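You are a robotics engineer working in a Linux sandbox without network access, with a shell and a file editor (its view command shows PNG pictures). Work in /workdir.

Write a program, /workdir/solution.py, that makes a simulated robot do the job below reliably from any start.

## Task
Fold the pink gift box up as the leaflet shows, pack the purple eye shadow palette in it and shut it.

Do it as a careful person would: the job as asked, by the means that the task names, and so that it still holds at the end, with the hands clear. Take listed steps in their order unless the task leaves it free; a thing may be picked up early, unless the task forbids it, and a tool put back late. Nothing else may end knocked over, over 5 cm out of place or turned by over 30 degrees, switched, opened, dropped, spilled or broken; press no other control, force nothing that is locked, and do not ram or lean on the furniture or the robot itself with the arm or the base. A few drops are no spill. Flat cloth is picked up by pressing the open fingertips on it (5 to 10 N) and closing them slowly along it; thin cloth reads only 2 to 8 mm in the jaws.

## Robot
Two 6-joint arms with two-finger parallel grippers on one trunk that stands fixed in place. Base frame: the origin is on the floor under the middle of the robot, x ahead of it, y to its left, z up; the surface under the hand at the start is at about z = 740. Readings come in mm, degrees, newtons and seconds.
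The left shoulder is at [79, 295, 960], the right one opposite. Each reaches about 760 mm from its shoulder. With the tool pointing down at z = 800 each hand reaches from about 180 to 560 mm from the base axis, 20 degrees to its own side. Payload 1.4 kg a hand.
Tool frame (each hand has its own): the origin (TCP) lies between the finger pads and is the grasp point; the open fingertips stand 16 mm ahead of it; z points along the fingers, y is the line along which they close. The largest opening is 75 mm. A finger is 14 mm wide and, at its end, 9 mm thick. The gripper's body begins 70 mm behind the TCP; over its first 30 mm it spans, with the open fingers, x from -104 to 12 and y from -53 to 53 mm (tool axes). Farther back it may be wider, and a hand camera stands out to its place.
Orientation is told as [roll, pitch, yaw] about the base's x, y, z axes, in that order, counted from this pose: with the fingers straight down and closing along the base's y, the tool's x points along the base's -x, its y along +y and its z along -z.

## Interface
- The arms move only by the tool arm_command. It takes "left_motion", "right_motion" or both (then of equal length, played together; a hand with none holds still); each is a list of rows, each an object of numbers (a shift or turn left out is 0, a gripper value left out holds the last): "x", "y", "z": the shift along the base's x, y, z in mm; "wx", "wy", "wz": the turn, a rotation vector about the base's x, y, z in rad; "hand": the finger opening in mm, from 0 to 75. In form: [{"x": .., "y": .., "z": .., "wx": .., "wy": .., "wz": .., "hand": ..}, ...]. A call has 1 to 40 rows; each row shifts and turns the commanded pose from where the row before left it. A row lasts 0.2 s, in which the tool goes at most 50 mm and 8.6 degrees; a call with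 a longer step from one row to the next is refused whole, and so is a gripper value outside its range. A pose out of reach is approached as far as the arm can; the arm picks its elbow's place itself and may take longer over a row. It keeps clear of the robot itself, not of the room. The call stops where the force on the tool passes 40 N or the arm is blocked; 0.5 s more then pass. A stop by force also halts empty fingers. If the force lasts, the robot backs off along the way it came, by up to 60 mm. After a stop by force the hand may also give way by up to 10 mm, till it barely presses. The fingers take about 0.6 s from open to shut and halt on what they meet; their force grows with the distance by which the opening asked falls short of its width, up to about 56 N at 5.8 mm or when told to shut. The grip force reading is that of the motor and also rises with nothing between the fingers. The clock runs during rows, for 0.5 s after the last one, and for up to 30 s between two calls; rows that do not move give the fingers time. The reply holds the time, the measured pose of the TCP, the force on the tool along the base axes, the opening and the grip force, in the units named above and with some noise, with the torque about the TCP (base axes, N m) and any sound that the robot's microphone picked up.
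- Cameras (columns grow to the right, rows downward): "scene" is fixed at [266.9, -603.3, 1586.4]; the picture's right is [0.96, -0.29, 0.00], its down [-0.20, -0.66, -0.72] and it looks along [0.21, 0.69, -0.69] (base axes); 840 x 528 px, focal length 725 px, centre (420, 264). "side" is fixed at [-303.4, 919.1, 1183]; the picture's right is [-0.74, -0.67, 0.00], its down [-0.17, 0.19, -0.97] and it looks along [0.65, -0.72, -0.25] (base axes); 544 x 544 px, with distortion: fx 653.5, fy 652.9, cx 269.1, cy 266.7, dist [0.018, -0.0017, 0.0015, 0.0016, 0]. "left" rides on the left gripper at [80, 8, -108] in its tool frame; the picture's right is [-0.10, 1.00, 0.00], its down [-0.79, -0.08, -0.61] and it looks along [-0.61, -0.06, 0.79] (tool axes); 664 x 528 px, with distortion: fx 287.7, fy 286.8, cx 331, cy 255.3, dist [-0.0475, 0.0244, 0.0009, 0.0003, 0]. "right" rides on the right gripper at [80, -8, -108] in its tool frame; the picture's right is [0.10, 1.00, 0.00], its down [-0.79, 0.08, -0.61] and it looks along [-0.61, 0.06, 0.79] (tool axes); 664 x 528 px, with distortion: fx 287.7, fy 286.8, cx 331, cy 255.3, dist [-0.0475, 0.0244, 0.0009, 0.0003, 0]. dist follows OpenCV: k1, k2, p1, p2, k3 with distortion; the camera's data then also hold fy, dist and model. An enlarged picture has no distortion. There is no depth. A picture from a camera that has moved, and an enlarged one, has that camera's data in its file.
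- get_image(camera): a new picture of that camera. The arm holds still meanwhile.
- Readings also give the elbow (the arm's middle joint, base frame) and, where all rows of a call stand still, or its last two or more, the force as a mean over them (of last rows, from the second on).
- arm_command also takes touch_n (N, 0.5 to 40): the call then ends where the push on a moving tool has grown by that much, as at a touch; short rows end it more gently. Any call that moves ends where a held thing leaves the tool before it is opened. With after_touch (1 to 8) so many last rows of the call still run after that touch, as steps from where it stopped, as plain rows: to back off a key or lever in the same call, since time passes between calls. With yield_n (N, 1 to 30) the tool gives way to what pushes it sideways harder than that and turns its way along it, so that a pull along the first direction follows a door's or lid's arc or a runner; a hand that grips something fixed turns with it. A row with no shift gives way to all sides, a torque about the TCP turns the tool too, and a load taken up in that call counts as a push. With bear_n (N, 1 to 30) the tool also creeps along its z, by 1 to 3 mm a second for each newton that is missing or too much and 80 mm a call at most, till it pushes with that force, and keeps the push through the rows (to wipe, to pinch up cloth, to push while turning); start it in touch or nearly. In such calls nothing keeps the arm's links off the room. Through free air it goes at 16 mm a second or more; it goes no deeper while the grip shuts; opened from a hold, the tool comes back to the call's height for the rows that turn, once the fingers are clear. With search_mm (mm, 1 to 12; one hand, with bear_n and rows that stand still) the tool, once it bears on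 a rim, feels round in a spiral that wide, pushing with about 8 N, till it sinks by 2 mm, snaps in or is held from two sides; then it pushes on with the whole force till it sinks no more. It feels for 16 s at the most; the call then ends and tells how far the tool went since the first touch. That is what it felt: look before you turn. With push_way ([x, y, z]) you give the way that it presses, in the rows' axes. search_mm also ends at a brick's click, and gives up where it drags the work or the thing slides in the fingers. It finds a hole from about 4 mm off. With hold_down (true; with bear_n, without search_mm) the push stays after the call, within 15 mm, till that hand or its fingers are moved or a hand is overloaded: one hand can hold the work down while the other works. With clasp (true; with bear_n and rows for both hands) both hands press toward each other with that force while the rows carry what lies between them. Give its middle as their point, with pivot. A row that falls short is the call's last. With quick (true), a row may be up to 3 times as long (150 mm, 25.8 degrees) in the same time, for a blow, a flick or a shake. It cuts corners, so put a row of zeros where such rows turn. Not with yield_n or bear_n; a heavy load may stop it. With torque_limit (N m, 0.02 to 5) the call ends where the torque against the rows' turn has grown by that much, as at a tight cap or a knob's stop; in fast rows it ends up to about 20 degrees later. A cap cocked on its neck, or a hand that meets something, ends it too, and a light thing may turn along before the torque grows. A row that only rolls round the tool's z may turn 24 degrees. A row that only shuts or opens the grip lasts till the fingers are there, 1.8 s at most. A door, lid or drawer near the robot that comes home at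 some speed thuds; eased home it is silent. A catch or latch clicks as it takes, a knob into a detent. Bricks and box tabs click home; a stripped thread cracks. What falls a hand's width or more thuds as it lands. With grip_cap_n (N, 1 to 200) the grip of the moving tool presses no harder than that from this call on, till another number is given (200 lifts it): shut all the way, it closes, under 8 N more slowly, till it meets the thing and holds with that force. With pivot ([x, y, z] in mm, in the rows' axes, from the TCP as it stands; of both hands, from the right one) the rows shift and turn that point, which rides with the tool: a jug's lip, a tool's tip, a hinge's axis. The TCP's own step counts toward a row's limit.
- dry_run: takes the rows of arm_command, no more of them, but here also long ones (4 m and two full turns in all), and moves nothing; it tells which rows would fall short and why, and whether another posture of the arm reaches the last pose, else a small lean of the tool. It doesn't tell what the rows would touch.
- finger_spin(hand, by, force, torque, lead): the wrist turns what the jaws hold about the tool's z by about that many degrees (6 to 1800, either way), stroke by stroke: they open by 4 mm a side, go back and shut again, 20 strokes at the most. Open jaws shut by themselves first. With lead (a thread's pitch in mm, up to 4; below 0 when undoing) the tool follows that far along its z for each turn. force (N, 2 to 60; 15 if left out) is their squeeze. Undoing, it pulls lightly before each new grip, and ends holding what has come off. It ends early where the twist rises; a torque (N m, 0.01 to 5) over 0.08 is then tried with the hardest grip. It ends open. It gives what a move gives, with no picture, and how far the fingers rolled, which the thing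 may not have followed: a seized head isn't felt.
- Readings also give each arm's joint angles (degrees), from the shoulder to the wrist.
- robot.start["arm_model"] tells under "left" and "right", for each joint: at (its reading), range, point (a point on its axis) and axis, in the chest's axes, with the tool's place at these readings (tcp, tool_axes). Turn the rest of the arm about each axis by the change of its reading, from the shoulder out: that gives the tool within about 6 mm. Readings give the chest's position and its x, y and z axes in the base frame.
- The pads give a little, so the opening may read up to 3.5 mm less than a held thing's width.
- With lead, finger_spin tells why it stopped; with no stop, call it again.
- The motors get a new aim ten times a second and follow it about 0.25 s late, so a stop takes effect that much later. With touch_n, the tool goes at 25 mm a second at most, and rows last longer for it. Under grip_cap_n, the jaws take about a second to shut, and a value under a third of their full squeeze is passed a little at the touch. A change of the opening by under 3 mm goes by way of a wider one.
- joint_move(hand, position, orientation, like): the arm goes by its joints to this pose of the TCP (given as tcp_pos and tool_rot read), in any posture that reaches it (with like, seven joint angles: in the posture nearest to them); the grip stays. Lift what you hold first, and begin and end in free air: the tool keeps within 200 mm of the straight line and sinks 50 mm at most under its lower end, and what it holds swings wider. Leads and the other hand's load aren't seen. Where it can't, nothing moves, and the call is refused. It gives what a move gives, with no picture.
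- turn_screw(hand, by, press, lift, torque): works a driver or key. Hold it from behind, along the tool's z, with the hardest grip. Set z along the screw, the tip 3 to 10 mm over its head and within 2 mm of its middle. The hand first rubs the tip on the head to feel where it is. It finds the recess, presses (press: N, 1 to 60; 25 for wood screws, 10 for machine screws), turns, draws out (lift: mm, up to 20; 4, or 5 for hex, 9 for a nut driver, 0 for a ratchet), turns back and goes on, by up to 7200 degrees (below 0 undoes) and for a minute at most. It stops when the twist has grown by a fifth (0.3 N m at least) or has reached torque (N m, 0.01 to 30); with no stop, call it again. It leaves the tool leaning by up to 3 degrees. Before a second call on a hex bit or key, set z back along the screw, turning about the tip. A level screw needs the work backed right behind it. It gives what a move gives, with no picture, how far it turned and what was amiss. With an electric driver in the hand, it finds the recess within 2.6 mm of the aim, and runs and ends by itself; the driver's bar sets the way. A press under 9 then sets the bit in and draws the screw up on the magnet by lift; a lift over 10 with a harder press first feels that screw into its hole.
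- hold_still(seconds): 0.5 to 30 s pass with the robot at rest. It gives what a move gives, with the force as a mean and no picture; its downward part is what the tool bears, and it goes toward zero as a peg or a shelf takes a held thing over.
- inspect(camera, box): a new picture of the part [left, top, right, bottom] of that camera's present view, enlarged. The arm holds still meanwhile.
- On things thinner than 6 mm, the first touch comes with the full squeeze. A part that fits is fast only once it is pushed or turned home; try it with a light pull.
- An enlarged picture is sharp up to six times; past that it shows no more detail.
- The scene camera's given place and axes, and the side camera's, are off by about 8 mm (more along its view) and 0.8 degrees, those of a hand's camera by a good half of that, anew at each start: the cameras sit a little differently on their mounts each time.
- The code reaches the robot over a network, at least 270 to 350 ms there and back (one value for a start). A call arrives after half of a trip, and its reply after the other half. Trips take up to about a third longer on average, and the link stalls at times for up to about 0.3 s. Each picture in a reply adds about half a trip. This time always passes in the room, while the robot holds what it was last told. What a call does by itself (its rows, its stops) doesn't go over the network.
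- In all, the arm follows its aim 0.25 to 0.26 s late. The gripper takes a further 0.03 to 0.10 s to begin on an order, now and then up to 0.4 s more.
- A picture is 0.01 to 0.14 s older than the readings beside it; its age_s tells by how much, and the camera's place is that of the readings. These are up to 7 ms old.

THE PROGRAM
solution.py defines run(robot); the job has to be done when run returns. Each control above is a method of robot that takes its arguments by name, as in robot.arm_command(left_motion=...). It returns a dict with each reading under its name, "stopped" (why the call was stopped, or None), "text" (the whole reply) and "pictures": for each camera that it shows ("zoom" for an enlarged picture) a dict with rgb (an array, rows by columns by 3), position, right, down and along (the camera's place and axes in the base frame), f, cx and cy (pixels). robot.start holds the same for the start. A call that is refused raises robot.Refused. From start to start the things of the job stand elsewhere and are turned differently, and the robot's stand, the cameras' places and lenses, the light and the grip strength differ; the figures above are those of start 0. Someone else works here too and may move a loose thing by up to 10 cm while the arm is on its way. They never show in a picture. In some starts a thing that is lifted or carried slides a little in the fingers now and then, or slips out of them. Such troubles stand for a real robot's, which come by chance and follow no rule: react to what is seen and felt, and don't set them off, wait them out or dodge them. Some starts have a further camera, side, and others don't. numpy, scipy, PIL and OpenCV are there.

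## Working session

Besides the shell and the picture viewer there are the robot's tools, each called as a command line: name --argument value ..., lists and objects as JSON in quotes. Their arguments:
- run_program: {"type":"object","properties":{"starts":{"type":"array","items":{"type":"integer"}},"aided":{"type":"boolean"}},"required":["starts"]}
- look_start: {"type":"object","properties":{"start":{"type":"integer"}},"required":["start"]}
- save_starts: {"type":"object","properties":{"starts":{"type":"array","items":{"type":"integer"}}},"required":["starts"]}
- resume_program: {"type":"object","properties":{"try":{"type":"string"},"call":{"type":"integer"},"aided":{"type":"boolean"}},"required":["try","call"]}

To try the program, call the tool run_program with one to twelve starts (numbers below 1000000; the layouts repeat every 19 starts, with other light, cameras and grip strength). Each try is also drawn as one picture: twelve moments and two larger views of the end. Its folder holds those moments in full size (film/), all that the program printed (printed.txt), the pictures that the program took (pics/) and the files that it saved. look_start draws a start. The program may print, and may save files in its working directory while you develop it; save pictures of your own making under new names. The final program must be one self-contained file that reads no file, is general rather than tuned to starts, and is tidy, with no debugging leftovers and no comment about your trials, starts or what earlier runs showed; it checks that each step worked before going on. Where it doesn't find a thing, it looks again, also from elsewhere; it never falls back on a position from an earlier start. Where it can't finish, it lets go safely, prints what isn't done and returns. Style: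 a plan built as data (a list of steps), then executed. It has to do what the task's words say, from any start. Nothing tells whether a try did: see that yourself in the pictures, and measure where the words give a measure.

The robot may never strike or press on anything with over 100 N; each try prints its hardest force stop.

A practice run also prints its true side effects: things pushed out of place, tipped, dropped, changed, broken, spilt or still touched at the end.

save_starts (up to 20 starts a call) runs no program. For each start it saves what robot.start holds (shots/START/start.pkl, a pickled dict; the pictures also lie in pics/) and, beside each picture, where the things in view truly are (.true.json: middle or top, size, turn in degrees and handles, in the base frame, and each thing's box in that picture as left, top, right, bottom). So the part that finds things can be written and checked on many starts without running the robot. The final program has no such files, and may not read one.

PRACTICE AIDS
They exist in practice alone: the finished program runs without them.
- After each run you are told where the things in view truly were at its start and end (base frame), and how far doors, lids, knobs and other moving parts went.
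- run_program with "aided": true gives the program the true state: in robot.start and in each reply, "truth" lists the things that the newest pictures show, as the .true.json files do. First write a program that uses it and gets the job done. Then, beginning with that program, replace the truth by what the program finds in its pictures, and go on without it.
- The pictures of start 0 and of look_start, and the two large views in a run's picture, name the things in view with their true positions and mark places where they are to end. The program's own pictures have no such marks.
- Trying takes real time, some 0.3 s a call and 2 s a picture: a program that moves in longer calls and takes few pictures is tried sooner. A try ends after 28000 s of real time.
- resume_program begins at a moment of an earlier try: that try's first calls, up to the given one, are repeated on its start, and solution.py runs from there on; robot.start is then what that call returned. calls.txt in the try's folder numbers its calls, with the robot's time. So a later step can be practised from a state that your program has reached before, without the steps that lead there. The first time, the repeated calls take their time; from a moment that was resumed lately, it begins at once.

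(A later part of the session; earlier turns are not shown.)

```bash
cd /workdir; cat core.py
```

```text
import numpy as np, cv2, pickle, time
from scipy.spatial.transform import Rotation

HANDS = ("left", "right")
TABLE = 740.0


def vec(*a):
    return np.array(a, float)


def shift(x=0.0, y=0.0, z=0.0):
    T = np.eye(4)
    T[:3, 3] = x, y, z
    return T


def _turn(i, j, deg):
    T = np.eye(4)
    c, s = np.cos(np.radians(deg)), np.sin(np.radians(deg))
    T[i, i], T[i, j], T[j, i], T[j, j] = c, -s, s, c
    return T


def rx(deg):
    return _turn(1, 2, deg)


def ry(deg):
    return _turn(2, 0, deg)


def rz(deg):
    return _turn(0, 1, deg)


def twist(x):
    """Pose from a shift (mm) and a rotation vector (degrees)."""
    T = shift(*x[:3])
    T[:3, :3] = cv2.Rodrigues(np.radians(np.array(x[3:6], float)))[0]
    return T


def untwist(T):
    return np.r_[T[:3, 3], np.degrees(Rotation.from_matrix(T[:3, :3]).as_rotvec())]


def inv(T):
    I = np.eye(4)
    I[:3, :3] = T[:3, :3].T
    I[:3, 3] = -T[:3, :3].T @ T[:3, 3]
    return I


def apply(T, P):
    return np.asarray(P, float) @ T[:3, :3].T + T[:3, 3]


def gap(A, B):
    """Shift and turn, in the common outer frame, that lead from pose A to pose B."""
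    return np.r_[B[:3, 3] - A[:3, 3], untwist(B @ inv(A))[3:]]


def blend(A, B, u):
    d = gap(A, B) * u
    T = twist(np.r_[0, 0, 0, d[3:]]) @ A
    T[:3, 3] = A[:3, 3] + d[:3]
    return T


DOWN = ry(180)
TIP = shift(z=16)
LINKS = (20.0, 264.0, 252.2, 74.0)
ELBOW_BEND = 13.76
WRIST_TO_TIP = shift(44, 0, 166.3) @ TIP
Q_LOW, Q_HIGH = vec(-148, -88, 18, -88, -88, -118), vec(148, 118, 175, 88, 88, 118)
STIFFNESS = np.radians(vec(80, 80, 80, 10, 10, 10))
STICTION = vec(0.1, 0.3, 0.2, 0.2, 0.15, 0.15)
CAL_MEAN = np.r_[np.zeros(18), 0.05, 0.05, 0.15, 0.5, 0.5, 0.5]
CAL_SPREAD = np.r_[2, 2, 2, 4, 3, 4, 4, 4, 4, .5, .5, .5, 10, 10, 5, 1, 1, .5, .01, .08, .1, .2, .2, .01]


class Arm:
    def __init__(self, hand, start):
        self.hand, self.sign = hand, (-1 if hand == "left" else 1)
        self.root = shift(60, -300 * self.sign, 960)
        self.cal = CAL_MEAN.copy()
        along, right = vec(-0.609, 0.06 * self.sign, 0.791), vec(0.0975 * self.sign, 0.995, 0)
        along /= np.linalg.norm(along)
        right -= along * (right @ along)
        right /= np.linalg.norm(right)
        self.mount = shift(80, -8 * self.sign, -124)
        self.mount[:3, :3] = np.array([right, np.cross(along, right), along]).T
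        self.read(start)
        self.aim_q = self.q.copy()
        self.bias = np.zeros(6)
        self.drag = np.zeros(6)
        self.goal, self.push = self.pose(), np.zeros(6)
        self.opening, self.lost = self.width, False

    def read(self, reply):
        h, j = self.hand, reply[self.hand + "_joint angles"]
        self.q = vec(self.sign * j[0], j[1], j[3], j[4], self.sign * (j[5] - 90), self.sign * j[6])
        r = reply[h + "_tool_rot"]
        q = self.solve(shift(*reply[h + "_tcp_pos"]) @ rz(r[2]) @ ry(r[1]) @ rx(r[0]) @ DOWN @ TIP)
        if q is not None and np.abs(q - self.q).max() < 0.5:
            self.q = (self.q + q) / 2
        self.width = reply[h + "_grip_width"]

    def resync(self):
        self.aim_q, self.drag = self.q.copy(), np.zeros(6)
        self.goal, self.push, self.opening, self.lost = self.pose(), np.zeros(6), -9, True

    def chain(self, q):
        steps = (rz(q[0]), shift(LINKS[0]) @ ry(q[1]), shift(z=LINKS[1]) @ ry(q[2] - ELBOW_BEND),
                 shift(z=LINKS[2]) @ ry(q[3] + ELBOW_BEND), shift(z=LINKS[3]) @ rx(q[4]), rz(q[5]), WRIST_TO_TIP)
        frames = [self.root]
        for step in steps:
            frames.append(frames[-1] @ step)
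        return np.array(frames[1:])

    def solve(self, T):
        w = (inv(self.root) @ T @ inv(WRIST_TO_TIP))[:3, 3]
        heading = np.degrees(np.arctan2(w[1], w[0]))
        M = (rz(-heading) @ T)[:3, :3]
        pitch = np.arctan2(M[0, 2], M[2, 2]) % (2 * np.pi)
        r, z = np.hypot(w[0], w[1]) - LINKS[0] - LINKS[3] * np.sin(pitch), w[2] - LINKS[3] * np.cos(pitch)
        c = (r * r + z * z - LINKS[1] ** 2 - LINKS[2] ** 2) / (2 * LINKS[1] * LINKS[2])
        if abs(c) > 1:
            return None
        elbow = np.arccos(c)
        shoulder = np.arctan2(r, z) - np.arctan2(LINKS[2] * np.sin(elbow), LINKS[1] + LINKS[2] * c)
        q = np.degrees(vec(0, shoulder, elbow, pitch - shoulder - elbow, -np.arcsin(M[1, 2]), np.arctan2(M[1, 0], M[1, 1])))
        return q + vec(heading, 0, ELBOW_BEND, -ELBOW_BEND, 0, 0)

    def levers(self, q):
        """Joint torques (N m) for each newton at the fingertips, and those of the arm's weight."""
        C = self.chain(q)
        P, axes = C[:, :3, 3], C[np.arange(6), :3, [2, 1, 1, 1, 0, 2]]
        centres = np.array([(P[1] + P[2]) / 2, (P[2] + P[3]) / 2, (P[3] + P[4]) / 2, P[4], P[4] + 70 * axes[5]])
        weights = -9.81 * np.triu(np.ones((6, 6)))[:, 1:] * vec(1.2, 1.0, 0.45, 0.4, 0.6)
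        arm = (weights[:, :, None] * (centres[None] - P[:6, None])).sum(1)
        return np.c_[np.cross(axes, P[6] - P[:6]), axes] / 1000, (axes[:, 0] * arm[:, 1] - axes[:, 1] * arm[:, 0]) / 1000

    def _slip(self, cal):
        return self.root @ twist(cal[12:18]) @ inv(self.root)

    def true_pose(self, q, torque, cal=None):
        cal = self.cal if cal is None else cal
        return self._slip(cal) @ self.chain(q + cal[:6] + cal[18:] * torque)[6]

    def pose(self):
        J, weight = self.levers(self.q)
        return self.true_pose(self.q, weight - self.load())

    def load(self):
        """Joint torques with which the arm pushes on things."""
        lag = self.aim_q - self.bias - self.q
        return (lag - np.clip(lag, -STICTION, STICTION)) * STIFFNESS

    def camera(self, cal=None):
        return self.mount @ twist((self.cal if cal is None else cal)[6:12])

    def plan(self, T, push):
        """Motor angles at which the fingertips truly are at T, and the aim that makes them push so."""
        q = self.solve(inv(self._slip(self.cal)) @ T)
        if q is None:
            return None, None
        J, weight = self.levers(q)
        q = q - self.cal[:6] - self.cal[18:] * (weight - J @ push)
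        return q, q + J @ push / STIFFNESS

    def margin(self, T, push=np.zeros(6)):
        q = self.plan(T, push)[1]
        return -99 if q is None else min((q - Q_LOW).min(), (Q_HIGH - q).min())

    def force(self):
        """Push of the fingertips, from how far the joints lag behind their aim."""
        J = self.levers(self.q)[0][:, :3]
        w = 1 / (STICTION * STIFFNESS + 0.03)
        return np.linalg.lstsq(J * w[:, None], (self.aim_q - self.bias - self.q) * STIFFNESS * w, rcond=None)[0]

    def wrench(self):
        return np.linalg.solve(self.levers(self.q)[0], (self.aim_q - self.bias - self.q) * STIFFNESS)


class Trouble(Exception):
    pass


class Way:
    """A way point of the fingertips."""
    def __init__(self, T, push=(0, 0, 0), opening=None, speed=60, at=None, moment=(0, 0, 0), time=0):
        lever = np.zeros(3) if at is None else at - T[:3, 3]
        self.push = np.array(push, float) if len(push) == 6 else np.r_[push, np.cross(lever, push) + moment]
        self.T, self.opening, self.speed, self.time = T, opening, speed, time


class Body:
    def __init__(self, robot):
        self.robot = robot
        self.arms = {h: Arm(h, robot.start) for h in HANDS}
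        self.reply = robot.start
        self.heard = []

    def take(self, reply):
        self.reply = reply
        for arm in self.arms.values():
            arm.read(reply)

    def _track(self, arm, ways):
        out, T, push, opening = [], arm.goal, arm.push, None
        for way in ways:
            d = gap(T, way.T)
            n = int(np.ceil(max(1, np.linalg.norm(d[:3]) / (0.2 * way.speed), np.linalg.norm(d[3:]) / min(7, 0.07 * way.speed),
                                np.linalg.norm((way.push - push)[:3]) / 2.5, way.time / 0.2) - 1e-6))
            for u in np.arange(1, n + 1) / n:
                width = way.opening if opening is None or way.opening is None else opening + u * (way.opening - opening)
                out.append((blend(T, way.T, u), push + u * (way.push - push), width))
            T, push, opening = way.T, way.push, way.opening
        return out

    def _rows(self, arm, track):
        rows, states = [], []
        last_q, aim, drag, opening = arm.plan(arm.goal, arm.push)[0], arm.aim_q, arm.drag, arm.opening
        for T, push, width in track:
            q, want = arm.plan(T, push)
            if q is None or (want < Q_LOW - 2).any() or (want > Q_HIGH - 1).any():
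                raise Trouble("the %s arm cannot reach %s" % (arm.hand, T[:3, 3].round()))
            drag = np.clip(drag + (q - last_q), -STICTION, STICTION)
            want = want + drag + arm.bias
            d = gap(arm.chain(aim)[6] @ inv(TIP), arm.chain(want)[6] @ inv(TIP))
            row = dict(zip(("x", "y", "z", "wx", "wy", "wz"), map(float, np.r_[d[:3], np.radians(d[3:])])))
            if width is not None and (abs(width - opening) >= 3 or (width in (0, 75) and width != opening)):
                row["hand"] = opening = float(np.clip(width, 0, 75))
            rows.append(row)
            states.append((T, push, opening, want, drag))
            last_q, aim = q, want
        return rows, states

    def move(self, cap=None, **ways):
        options = {} if cap is None else {"grip_cap_n": cap}
        tracks = {h: self._track(self.arms[h], w) for h, w in ways.items()}
        n = max(map(len, tracks.values()))
        plans = {h: self._rows(self.arms[h], t + t[-1:] * (n - len(t))) for h, t in tracks.items()}
        for i in range(0, n, 40):
            self.take(self.robot.arm_command(**{h + "_motion": rows[i:i + 40] for h, (rows, _) in plans.items()}, **options))
            extra = [l[:150] for l in self.reply["text"].split("\n") if l and not l.startswith(("left_", "right_", "chest", "clock")) and "joints allow" not in l and "stops so far" not in l]
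            if extra:
                print("   NOTE", self.robot.calls, extra)
            for h, (_, states) in plans.items():
                arm = self.arms[h]
                arm.goal, arm.push, arm.opening, arm.aim_q, arm.drag = states[min(i + 40, n) - 1]
            if self.reply["stopped"] or "short" in self.reply["text"]:
                for h in plans:
                    self.arms[h].resync()
                return False
        return True

    def free(self, cap=None, **ways):
        """A move that ends in free air, where the readings show what the motors aim at."""
        done = self.move(cap, **ways)
        for h in ways:
            arm = self.arms[h]
            if done and arm.lost:
                arm.aim_q, arm.lost = arm.q + arm.drag + arm.bias, False
                arm.goal = arm.pose()
        return done

    def settle(self, hand, within=1.0, tries=3):
        """In free air: bring the fingertips to their goal in spite of the joints' friction."""
        arm = self.arms[hand]
        for _ in range(tries):
            if np.linalg.norm(gap(arm.pose(), arm.goal)[:3]) < within:
                break
            miss = arm.plan(arm.goal, arm.push)[0] - arm.q
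            keep, arm.bias = arm.bias, arm.bias + miss
            self.move(**{hand: [Way(arm.goal, arm.push)]})
            arm.bias = keep
```

```bash
cd /workdir; cat skills.py
```

```text
from core import *
sind=lambda a:np.sin(np.radians(a)); cosd=lambda a:np.cos(np.radians(a))
CARD=3.0; OTHER={'left':'right','right':'left'}
FLAPS={'sideR':((76.5,0),0,43,106),'sideL':((-76.5,0),180,43,106),'wingR':((72,163),0,35,90),'wingL':((-72,163),180,35,90),'flap':((0,202.5),90,34.2,134),'inner':((0,-103),-90,44,148),'front':((0,-56.6),-90,48,153)}
def flat(p): return shift(p[0],p[1],TABLE)@rz(p[2])
wrap=lambda a:(a+180)%360-180
def stance(p,plates,lean=(0,0)):
    """Fingertips at p, their wide edge toward a heading, the hand leaning by a vector of degrees."""
    return twist(np.r_[p,-lean[1],lean[0],0])@rz(plates)@DOWN
class Worker:
    def __init__(s,body,eyes): s.body,s.eyes,s.arms=body,eyes,body.arms; s.verbose=1
    def go(s,hand,*ways,cap=None): return s.body.move(cap,**{hand:list(ways)})
    def fly(s,hand,*ways,cap=None): return s.body.free(cap,**{hand:list(ways)})
    def show(s,tag,hand,H,*names):
        if not s.verbose: return
        a=s.arms[hand]; T=inv(H)@a.pose(); r=s.body.robot
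        print(r.calls,tag,T[:3,3].round(),'tilt %.0f'%np.degrees(np.arcsin(T[0,2])),'F',(H[:3,:3].T@a.force()).round(),'w %.1f g %.0f'%(a.width,s.body.reply[hand+'_grasp_force']),r.ang(*names+(('top','front') if 'inner' in names else ())).replace('fear','f').replace('side','s'),r.box().round() if s.verbose>1 or tag!='curl' else '')
    def hinge(s,name):
        (x,y),turn,*_=FLAPS[name]
        return s.eyes.base()@shift(x,y,CARD/2)@rz(turn)
    def grip_side(s,hand,poses,options=(90,-90)):
        arm=s.arms[hand]
        return max((rz(g)@DOWN for g in options),key=lambda G:min(arm.margin(T@G) for T in poses))
    def travel(s,hand,T,opening=None,height=815):
        """Up, over (turning the wrist the way its range allows) and down to T."""
        arm=s.arms[hand]; a,b=arm.goal,T; Z=np.zeros(6)
        near=np.linalg.norm(gap(a,b)[:2])<25 and np.linalg.norm(gap(a,b)[3:])<40
        def top(P):
            for pull in np.arange(0,.3,.02):
                U=shift(*(arm.root[:2,3]-P[:2,3])*pull,max(0,height-P[2,3]))@P
                if arm.margin(U)>2: return U
            raise Trouble('no way for the %s arm'%hand)
        ways=[]
        if not near:
            a,b=top(a),top(b); qa,qb=arm.plan(a,Z)[0],arm.plan(b,Z)[0]
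            ways=[Way(a,speed=150)]
            n=int(np.abs(qb-qa).max()//15)+1
            for u in np.arange(1,n+1)/n:
                q=qa+u*(qb-qa); ways.append(Way(top(arm.true_pose(q,arm.levers(q)[1])),opening=opening,speed=200))
        return s.fly(hand,*ways,Way(T,opening=opening,speed=120))
    def lift(s,hand,name,P=20,cap=15,to=45,hold=0,a=-5):
        """Grip a flat flap between its edge and its crease and roll it up."""
        D=FLAPS[name][2]; H=s.hinge(name); arm=s.arms[hand]
        G=s.grip_side(hand,[H@ry(-t) for t in(0,to)])
        span=lambda t,w,z=1.5:H@shift(a-8,0,z)@ry(-t)@shift(8+w/2)@G
        press=lambda t,w,x,p=P,fx=0,**k:Way(span(t,w),H[:3,:3]@vec(-fx,0,-p),at=apply(H,[x,0,1.5]),**k)
        w0=D-a+9
        s.travel(hand,span(-3,w0,12),w0); s.body.settle(hand)
        s.go(hand,Way(span(-3,w0,1),speed=30),press(-3,w0,a+14))
        s.go(hand,press(-3,D-a,a+14,fx=2,opening=0,time=.6),cap=cap); s.show('shut',hand,H,name)
        w=arm.width
        s.go(hand,*[press(t,w,a-6,fx=3,speed=50) for t in np.linspace(0,to,5)]); s.show('roll',hand,H,name)
        if hold: s.body.take(s.body.robot.hold_still(seconds=hold)); s.show('held',hand,H,name)
        w=arm.width; T=arm.pose()
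        s.go(hand,Way(arm.goal,arm.push,opening=w+25),Way(T,speed=100),cap=200)
        s.fly(hand,Way(shift(*H[:3,:3]@vec(10,0,40))@T,speed=100)); s.show('free',hand,H,name)
    def prise(s,hand,name,rest,P=22,cap=15,fx=3,top=90,speed=50,span0=76,tmax=60,first=38,hold=0,off=0):
        """One fingertip stands on the card, the other takes the flap's edge and rolls it up."""
        D=FLAPS[name][2]; H=s.hinge(name); arm=s.arms[hand]
        G=s.grip_side(hand,[H@ry(-t) for t in(0,min(45,tmax))])@shift(off)
        span=lambda a,t,w,z=1.5:H@shift(a,0,z)@ry(-t)@shift(8+w/2)@G
        down=lambda p,x=0:H[:3,:3]@vec(x,0,-p); at=lambda x:apply(H,[x,G[1,3],1.5])
        edge=D*cosd(rest); a=edge-span0; lift=max(D*sind(rest)-1,0); w0=span0-1
        def hook(a,phi):
            E=vec(D*cosd(phi)+1.5*sind(phi)-a,D*sind(phi)-1.5*cosd(phi)-1.5); d=np.linalg.norm(E)
            t=min(tmax,np.degrees(np.arctan2(E[1],E[0])-np.arcsin(lift/d)))
            return t,E@(cosd(t),sind(t))-8
        s.travel(hand,span(a,-3,w0,12+lift),w0)
        s.go(hand,Way(span(a,-3,w0,1),speed=30),Way(span(a,-3,w0,1),down(P),at=at(a+22)))
        s.go(hand,Way(span(a,-3,edge-8-a),down(P,-fx),opening=0,at=at(a+22),time=.6),cap=cap); s.show('shut',hand,H,name)
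        a=edge-8-arm.width
        angles=np.linspace(3,first,4) if rest<5 else np.linspace(rest+3,top,6)
        ok=s.go(hand,*[Way(span(a,*hook(a,phi)),down(P-max(0,phi-50)/10,-fx),at=at(a+2),speed=speed) for phi in angles]); s.show('roll',hand,H,name)
        if hold: s.body.take(s.body.robot.hold_still(seconds=hold)); s.show('held',hand,H,name)
        T=arm.pose()
        s.go(hand,Way(arm.goal,arm.push,opening=75),Way(T,speed=100),cap=200)
        s.fly(hand,Way(shift(z=25)@T,speed=100),Way(span(-25,0,75,55),speed=100)); s.show('free',hand,H,name)
    def bend(s,hand,name,rest,to=143,hold=0,r=18):
        """Pinch the flap and bend it over with the wrist."""
        H=s.hinge(name); arm=s.arms[hand]
        G=s.grip_side(hand,[H@ry(-t) for t in(-25,to-90)])
        pin=lambda phi,r=r:H@ry(90-phi)@shift(z=r)@G; down=lambda p:vec(0,0,-p); at=H[:3,3]
        phi=min(rest+18,90)
        s.travel(hand,pin(phi,62),46)
        s.go(hand,*s.shut(pin(phi),46),cap=200); s.show('pinch',hand,H,name)
        M=lambda p:-H[:3,1]*7.8*(.425*p+7.5)*np.clip((p-rest)/40,0,1)
        s.go(hand,*[Way(pin(p),down(7),at=at,moment=M(p),speed=70) for p in np.linspace(phi+5,to,6)]); s.show('bent',hand,H,name)
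        if hold: s.body.take(s.body.robot.hold_still(seconds=hold)); s.show('held',hand,H,name)
        back=.575*(to-13)+5
        s.go(hand,*[Way(pin(p),down(4),at=at,speed=90) for p in np.linspace(to-10,back,4)],Way(pin(back),opening=40,time=.6))
        s.fly(hand,Way(pin(back,62),speed=100)); s.show('free',hand,H,name)
    def crush(s,hand,name,rest,to=160,hold=10):
        """Closed fingertips stand on the flap's edge and press it nearly flat, so that it springs back upright."""
        D=FLAPS[name][2]; H=s.hinge(name); arm=s.arms[hand]; R=H[:3,:3]
        edge=lambda a:H@shift(D*cosd(a)+1.5,0,D*sind(a)+1.5*abs(cosd(a)))
        G=s.grip_side(hand,[edge(rest)@shift(z=20),edge(to)])
        def press(a,rest,**k):
            x,z=D*cosd(a),D*sind(a); M=FLAPS[name][3]*.077*min(a-rest,.425*a+7.5)
            down=np.interp(a,(80,120),(5,max(8,M/(-x+z*.15)))) if a>90 else np.interp(a,(70,90),(3,7))
            return Way(edge(a)@G,R@vec(np.clip((-x*down-M)/z,-.4*down,.3*down),0,-down),**k)
        s.travel(hand,shift(z=12)@edge(rest)@G,0); s.body.settle(hand)
        s.go(hand,Way(edge(rest)@G,speed=30),*[press(a,rest,time=.4) for a in np.linspace(rest,to,9)]); s.show('flat',hand,H,name)
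        if hold: s.body.take(s.body.robot.hold_still(seconds=hold)); s.show('held',hand,H,name)
        rest=.58*to
        s.go(hand,*[press(a,rest,time=.4) for a in np.linspace(to,rest,5)[1:]],Way(edge(rest)@G))
        s.fly(hand,Way(shift(z=25)@edge(rest)@G)); s.show('free',hand,H,name)
    def fold(s,hand,name,to=143,hold=0):
        for _ in range(4):
            s.eyes.look(); rest=s.eyes.angle(name)
            if rest>30: break
            s.prise(hand,name,rest)
        else: raise Trouble('%s does not rise'%name)
        if to: s.bend(hand,name,rest,to,hold)
    def both(s,cap=None,**ways):
        if not s.body.move(cap,**ways): raise Trouble('a move was stopped')
    def hover(s,hand,xy,lean):
        """Closed fingertips come to stand just over a point of the blank."""
        B=s.eyes.base(); arm=s.arms[hand]
        T=max((B@stance((*xy,CARD+1),h,lean) for h in(0,180)),key=arm.margin)
        s.travel(hand,shift(z=10)@T,0); return T
    def shut(s,T,start):
        return [Way(T,opening=start),Way(T,opening=9,time=.8),Way(T,opening=0,time=.4)]
    def ear_poses(s,B,name,side=85):
        sx,sy=(1 if name[-1]=='R' else -1),(1 if name[0]=='b' else -1)
        H=B@shift(sx*76.5,sy*53.2,CARD/2)@ry(sx*(90-side))
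        return lambda psi,g,z=19:H@rz(sy*(90+sx*psi))@shift(42,0,z)@rz(g)@DOWN
    def ear(s,hand,name,to=135,hold=0):
        """Pinch the ear and turn it in with the wrist, while the other hand holds the blank."""
        arm=s.arms[hand]; B=s.eyes.base(); pose=s.ear_poses(B,name,87); other=OTHER[hand]
        out=shift(*B[:3,0]*(1 if name[-1]=='R' else -1)*32*sind(87-s.eyes.angle('side'+name[-1])))
        g=max((0,180),key=lambda g:min(arm.margin(pose(p,g)) for p in np.linspace(2,to,9)))
        K=s.hover(other,*(((0,-120),(0,-20)) if name[0]=='b' else((25,150),(0,20))))
        s.travel(hand,out@pose(2,g,58),36); s.body.settle(hand,2)
        s.go(hand,*s.shut(out@pose(2,g),36),cap=200); s.show('pinch',hand,B,name,'side'+name[-1])
        s.both(**{other:[Way(K,speed=40),Way(K,(0,0,-12))],hand:[Way(out@pose(2,g),time=1.2),Way(pose(2,g))]+[Way(pose(p,g),speed=100) for p in np.linspace(20,to,9)]}); s.show('bent',hand,B,name,'side'+name[-1])
        if hold: s.body.take(s.body.robot.hold_still(seconds=hold))
        back=.575*(to-13)+10
        s.go(hand,*[Way(pose(p,g),speed=100) for p in np.linspace(to-10,back,5)])
        s.body.free(**{other:[Way(K,speed=100),Way(shift(z=10)@K)],hand:[Way(pose(back,g),opening=26,time=.6),Way(pose(back,g,58),speed=100)]}); s.show('free',hand,B,name,'side'+name[-1])
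    def shovel(s,hand,curl,to=90,hold=0,t=50):
        """One fingertip goes under the lifted inner wall and raises the whole front."""
        H=s.hinge('front'); arm=s.arms[hand]; other=OTHER[hand]; R=H[:3,:3]; way=lambda a:vec(cosd(a),0,sind(a))
        G=s.grip_side(hand,[H@shift(x,0,z)@ry(t) for x,z in((100,10),(0,70))])
        tip=lambda x,z,**k:Way(H@shift(x,0,z)@ry(t)@shift(-27)@G,**k)
        def arc(a,m,**k):
            g=a+curl+.6*m; p=43.1*way(a)+6.6*way(a+.3*m)+18*way(g)-1.5*way(g+90)
            return tip(p[0],max(p[2],5),push=R@way(a+90+.4*(g-a))*11.6*m/np.interp(g,(35,50,130),(85,67,63)),**k)
        K=s.hover(other,(0,2),(0,25)); P=vec(0,0,-20)
        s.travel(hand,tip(106,14).T,54); s.body.settle(hand,1.5)
        s.both(**{other:[Way(K,speed=40),Way(K,P)],hand:[tip(103,4.6,push=(0,0,-2))]})
        W=[tip(76,4.6,push=R@vec(-1,0,-1),time=.8)]+[arc(a,min(a,.425*a+7.5),time=.6) for a in np.linspace(8,to,9)]
        s.both(**{hand:W,other:[Way(K,P-w.push[:3]*vec(.4,.4,0),time=w.time) for w in W]}); s.show('up',hand,H,'inner','fearL','fearR')
        if hold: s.body.take(s.body.robot.hold_still(seconds=hold))
        rest=.575*(to-13)
        s.both(**{hand:[arc(a,a-rest,time=.6) for a in np.linspace(to,rest,4)[1:]],other:[Way(K,P,time=1.8)]})
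        s.body.free(**{hand:[Way(shift(*R@vec(45,0,8))@arm.goal,speed=100)],other:[Way(K,speed=100),Way(shift(z=10)@K)]}); s.show('free',hand,H,'inner','fearL','fearR')
    def roll(s,hand,rests,spot=25,h=29,wall=85,last=135,lean=4,down=15,gain=1.0,tight=8,leave=104):
        """One fingertip raises the front wall, the other curls the inner wall over, and they close on both."""
        H=s.hinge('front'); arm=s.arms[hand]; other=OTHER[hand]; R=H[:3,:3]; N='inner','fearL','fearR','sideL','sideR'
        G=s.grip_side(hand,[H@shift(x,0,z)@ry(t) for x,z,t in((50,40,50),(0,15,0))])
        way=lambda a:vec(cosd(a),0,sind(a)); cross=lambda p,f:p[0]*f[2]-p[2]*f[0]; start=sum(rests[1:])
        grip=lambda A,t,w:H@shift(*A)@ry(t)@shift(w/2)@G
        def touch(a,curl):
            top=rests[1]*(1+.6*min(1,(curl-start)/50))
            return 43.1*way(a)+6.6*way(a+top)+spot*way(a+curl)-1.5*way(a+curl+90)
        def both_tips(A,t,w,fA,fB,time=.5): return Way(grip(A,t,w),np.r_[R@(fA+fB),R@np.cross(way(180-t)*w/2,fA-fB)],opening=round(w),time=time)
        K=s.hover(other,(0,2),(0,25)); P=vec(0,0,-20)
        def play(W,held=True):
            s.both(**{hand:W,**({other:[Way(K,P-w.push[:3]*vec(.4,.4,0),time=w.time) for w in W]} if held else {})}); s.show('curl',hand,H,*N)
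        A=touch(rests[0],start)
        s.travel(hand,grip(A+vec(22,0,0),52,40),40); s.body.settle(hand,1.5)
        s.both(cap=200,**{other:[Way(K,speed=40),Way(K,P)],hand:[Way(grip(A,52,40))]})
        M=0
        for a in [*np.linspace(rests[0],wall,max(3,int((wall-rests[0])/11)))[1:],wall,wall,wall]:
            share=np.interp(a,(66,80),(0,1)); A=touch(a,start+10*(1-share)); lever=50+(h-50)*share; f=way(a+105)*(1-share)+vec(-1,0,-.25)*share
            base=min(130,4*(a-rests[0]))*gain; f*=(base+M)/lever
            play([both_tips(A,52,40,f*(1-share),f*share,.8)])
            miss=(inv(H)@arm.goal-inv(H)@arm.pose())[:3,3]@(-1,0,0)
            if s.verbose>1: print('   ',round(a),round(miss,1),round(base+M))
            if a==wall and abs(miss)<1.8: break
            M=np.clip(M+miss*(5+5*share),-80,160)
        M+=base
        def curled(curl):
            A=touch(wall,curl); d=A-h*way(wall)+1.5*way(wall+90); t=max(lean,np.degrees(np.arctan2(d[2],-d[0]))); w=(d@way(wall+90))/cosd(t-90+wall)
            fA=way(wall+curl+90)*min(1,(curl-start)/50)*230*gain/spot; n=max(0,M-cross(A,fA))/((A-w*way(180-t))@way(wall))
            return both_tips(A,t,w,fA,n*(way(wall+90)-way(wall)*np.interp(curl,(95,120),(.2,.55))))
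        end=lambda t,x,h,p,M,**k:Way(H@shift(x,0,h)@ry(t)@G,(0,0,-p),moment=-H[:3,1]*M,**k)
        play([curled(c) for c in np.linspace(start+10,leave,4)])
        s.go(other,Way(K,speed=100)); s.fly(other,Way(K@shift(z=-60)))
        for W in [curled(c) for c in np.linspace(leave,last,4)[1:]]+[end(2,-8,19,down*.85,220,opening=20,time=.6),end(0,-5,16,down,220,opening=13,time=.6),end(0,-3,14,down,220,opening=tight,time=.8)]: play([W],False)
        s.peak=s.eyes.angle('inner'),s.eyes.angle('top'),(inv(H)@arm.pose())[2,3]
        if not s.latched(): return
        T=arm.pose(); s.go(hand,Way(T,time=.6),Way(T,opening=24,time=1)); s.show('open',hand,H,*N)
        s.fly(hand,Way(shift(z=70)@T)); s.show('free',hand,H,*N)
    def nip(s,hand,front,curl,to=104,hold=5,deep=-1,P=20,step=False):
        """Pinch the inner wall together with the narrow top strip, and bend the strip's own crease."""
        H=s.hinge('front'); R=H[:3,:3]; arm=s.arms[hand]; other=OTHER[hand]; way=lambda a:vec(cosd(a),0,sind(a)); N='inner','fearL','fearR'
        G=s.grip_side(hand,[H@shift(35,0,z)@ry(90-d) for d,z in((front+curl,30),(100,15))])@shift(8)
        pin=lambda a,d,r=0:H@shift(*43.1*way(a))@ry(90-d)@shift(z=r-deep)@G
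        turn=lambda a,d,p,**k:Way(pin(a,d),R@vec(.1*p,0,-p),moment=-H[:3,1]*20*p,**k)
        d=front+curl; to=next(t for t in range(to,80,-2) if arm.margin(pin(12,t),turn(12,t,P).push)>2)
        K=s.hover(other,(0,85),(0,25))
        s.travel(hand,pin(front,d,56),32); s.go(hand,Way(pin(front,d,16))); s.body.settle(hand)
        s.go(hand,*s.shut(pin(front,d),32),cap=200); s.show('pinch',hand,H,*N)
        s.both(**{other:[Way(K,speed=40),Way(K,(0,0,-14))],hand:[Way(pin(front,d),time=.6),turn(front-8,d+6,.7*P)]}); s.show('press',hand,H,*N)
        W=[turn(a,t,p,speed=70) for a,t,p in zip((20,15,10,10),np.linspace(d+18,to,4),(.9*P,P,P,.8*P))]
        for part in([[w] for w in W] if step else [W]): s.both(**{hand:part}); s.show('bent',hand,H,*N)
        s.peak=s.eyes.angle('inner'),s.eyes.angle('top')
        if hold: s.body.take(s.body.robot.hold_still(seconds=hold))
        d=min(front+55,96)
        s.go(hand,Way(pin(front-4,d),(0,0,-1),speed=70),Way(pin(front-4,d),opening=40,time=.6))
        s.body.free(**{hand:[Way(pin(front,d,56),speed=100)],other:[Way(K,speed=100),Way(shift(z=10)@K)]}); s.show('free',hand,H,*N)
    def latched(s): return s.eyes.angle('inner')>170 and s.eyes.angle('top')>75
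    def repose(s,goal):
        """Pinch a standing side and slide the box toward a pose, as far as one wrist can."""
        B=s.eyes.base(); now=vec(B[0,3],B[1,3],np.degrees(np.arctan2(B[1,0],B[0,0]))); d=goal-now; d[2]=wrap(d[2]); best=None
        for name in('sideL','sideR'):
            rest=s.eyes.angle(name)
            if rest<50: continue
            for hand in HANDS:
                for g in(90,-90):
                    G=s.hinge(name)@ry(90-rest)@shift(z=24)@rz(g)@DOWN; arm=s.arms[hand]
                    if arm.margin(G@shift(z=-40))<4: continue
                    path=[]; q=arm.solve(G)
                    for u in np.linspace(0,1,21):
                        T=shift(z=3)@flat(now+d*vec(u*u,u*u,u))@inv(flat(now))@G
                        if arm.margin(T)<4 or abs(arm.solve(T)[5]-q[5])>60: break
                        path.append(T); q=arm.solve(T)
                    score=len(path)+min(map(arm.margin,path),default=0)/100
                    if best is None or score>best[0]: best=score,hand,G,path
        _,hand,G,path=best
        s.travel(hand,G@shift(z=-35),40); s.go(hand,*s.shut(G,40),cap=200)
        s.go(hand,*[Way(T,speed=90) for T in path]); T=shift(z=-3)@path[-1]
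        s.go(hand,Way(T,time=.4),Way(T,opening=40,time=.6)); s.fly(hand,Way(T@shift(z=-40),speed=100)); s.eyes.look(); s.show('posed',hand,B,'sideL','sideR')
        return len(path)==21
    def carry(s,hand,src,dst,width=66):
        """src, dst: poses of the palette's middle"""
        arm=s.arms[hand]
        G=max((shift(z=-5)@rz(g)@DOWN for g in(0,180)),key=lambda G:min(arm.margin(src@G),max(arm.margin(dst@rz(k)@G) for k in(0,180))))
        dst=max((dst@rz(k) for k in(0,180)),key=lambda D:arm.margin(D@G))
        s.travel(hand,shift(z=35)@src@G,75); s.body.settle(hand); s.go(hand,Way(src@G),Way(src@G,opening=0,time=1),cap=25)
        print('grip',arm.width)
        s.travel(hand,shift(z=50)@dst@G); s.body.settle(hand); s.go(hand,Way(dst@G,speed=40),Way(dst@G,opening=width,time=.8),cap=200)
        s.fly(hand,Way(shift(z=60)@dst@G,speed=80))
class Truth:
    def __init__(s,robot,off=np.zeros(3),dz=0): s.robot,s.off,s.dz=robot,off,dz
    def look(s):
        if s.robot.T['box']['at']!=s.robot.clock: s.robot.get_image(camera='scene')
    def base(s): return flat(s.robot.box()+s.off)@shift(z=s.dz)
    def angle(s,n): return s.robot.T[n]['now']+(s.robot.T['top']['now'] if n=='inner' else 0)
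```

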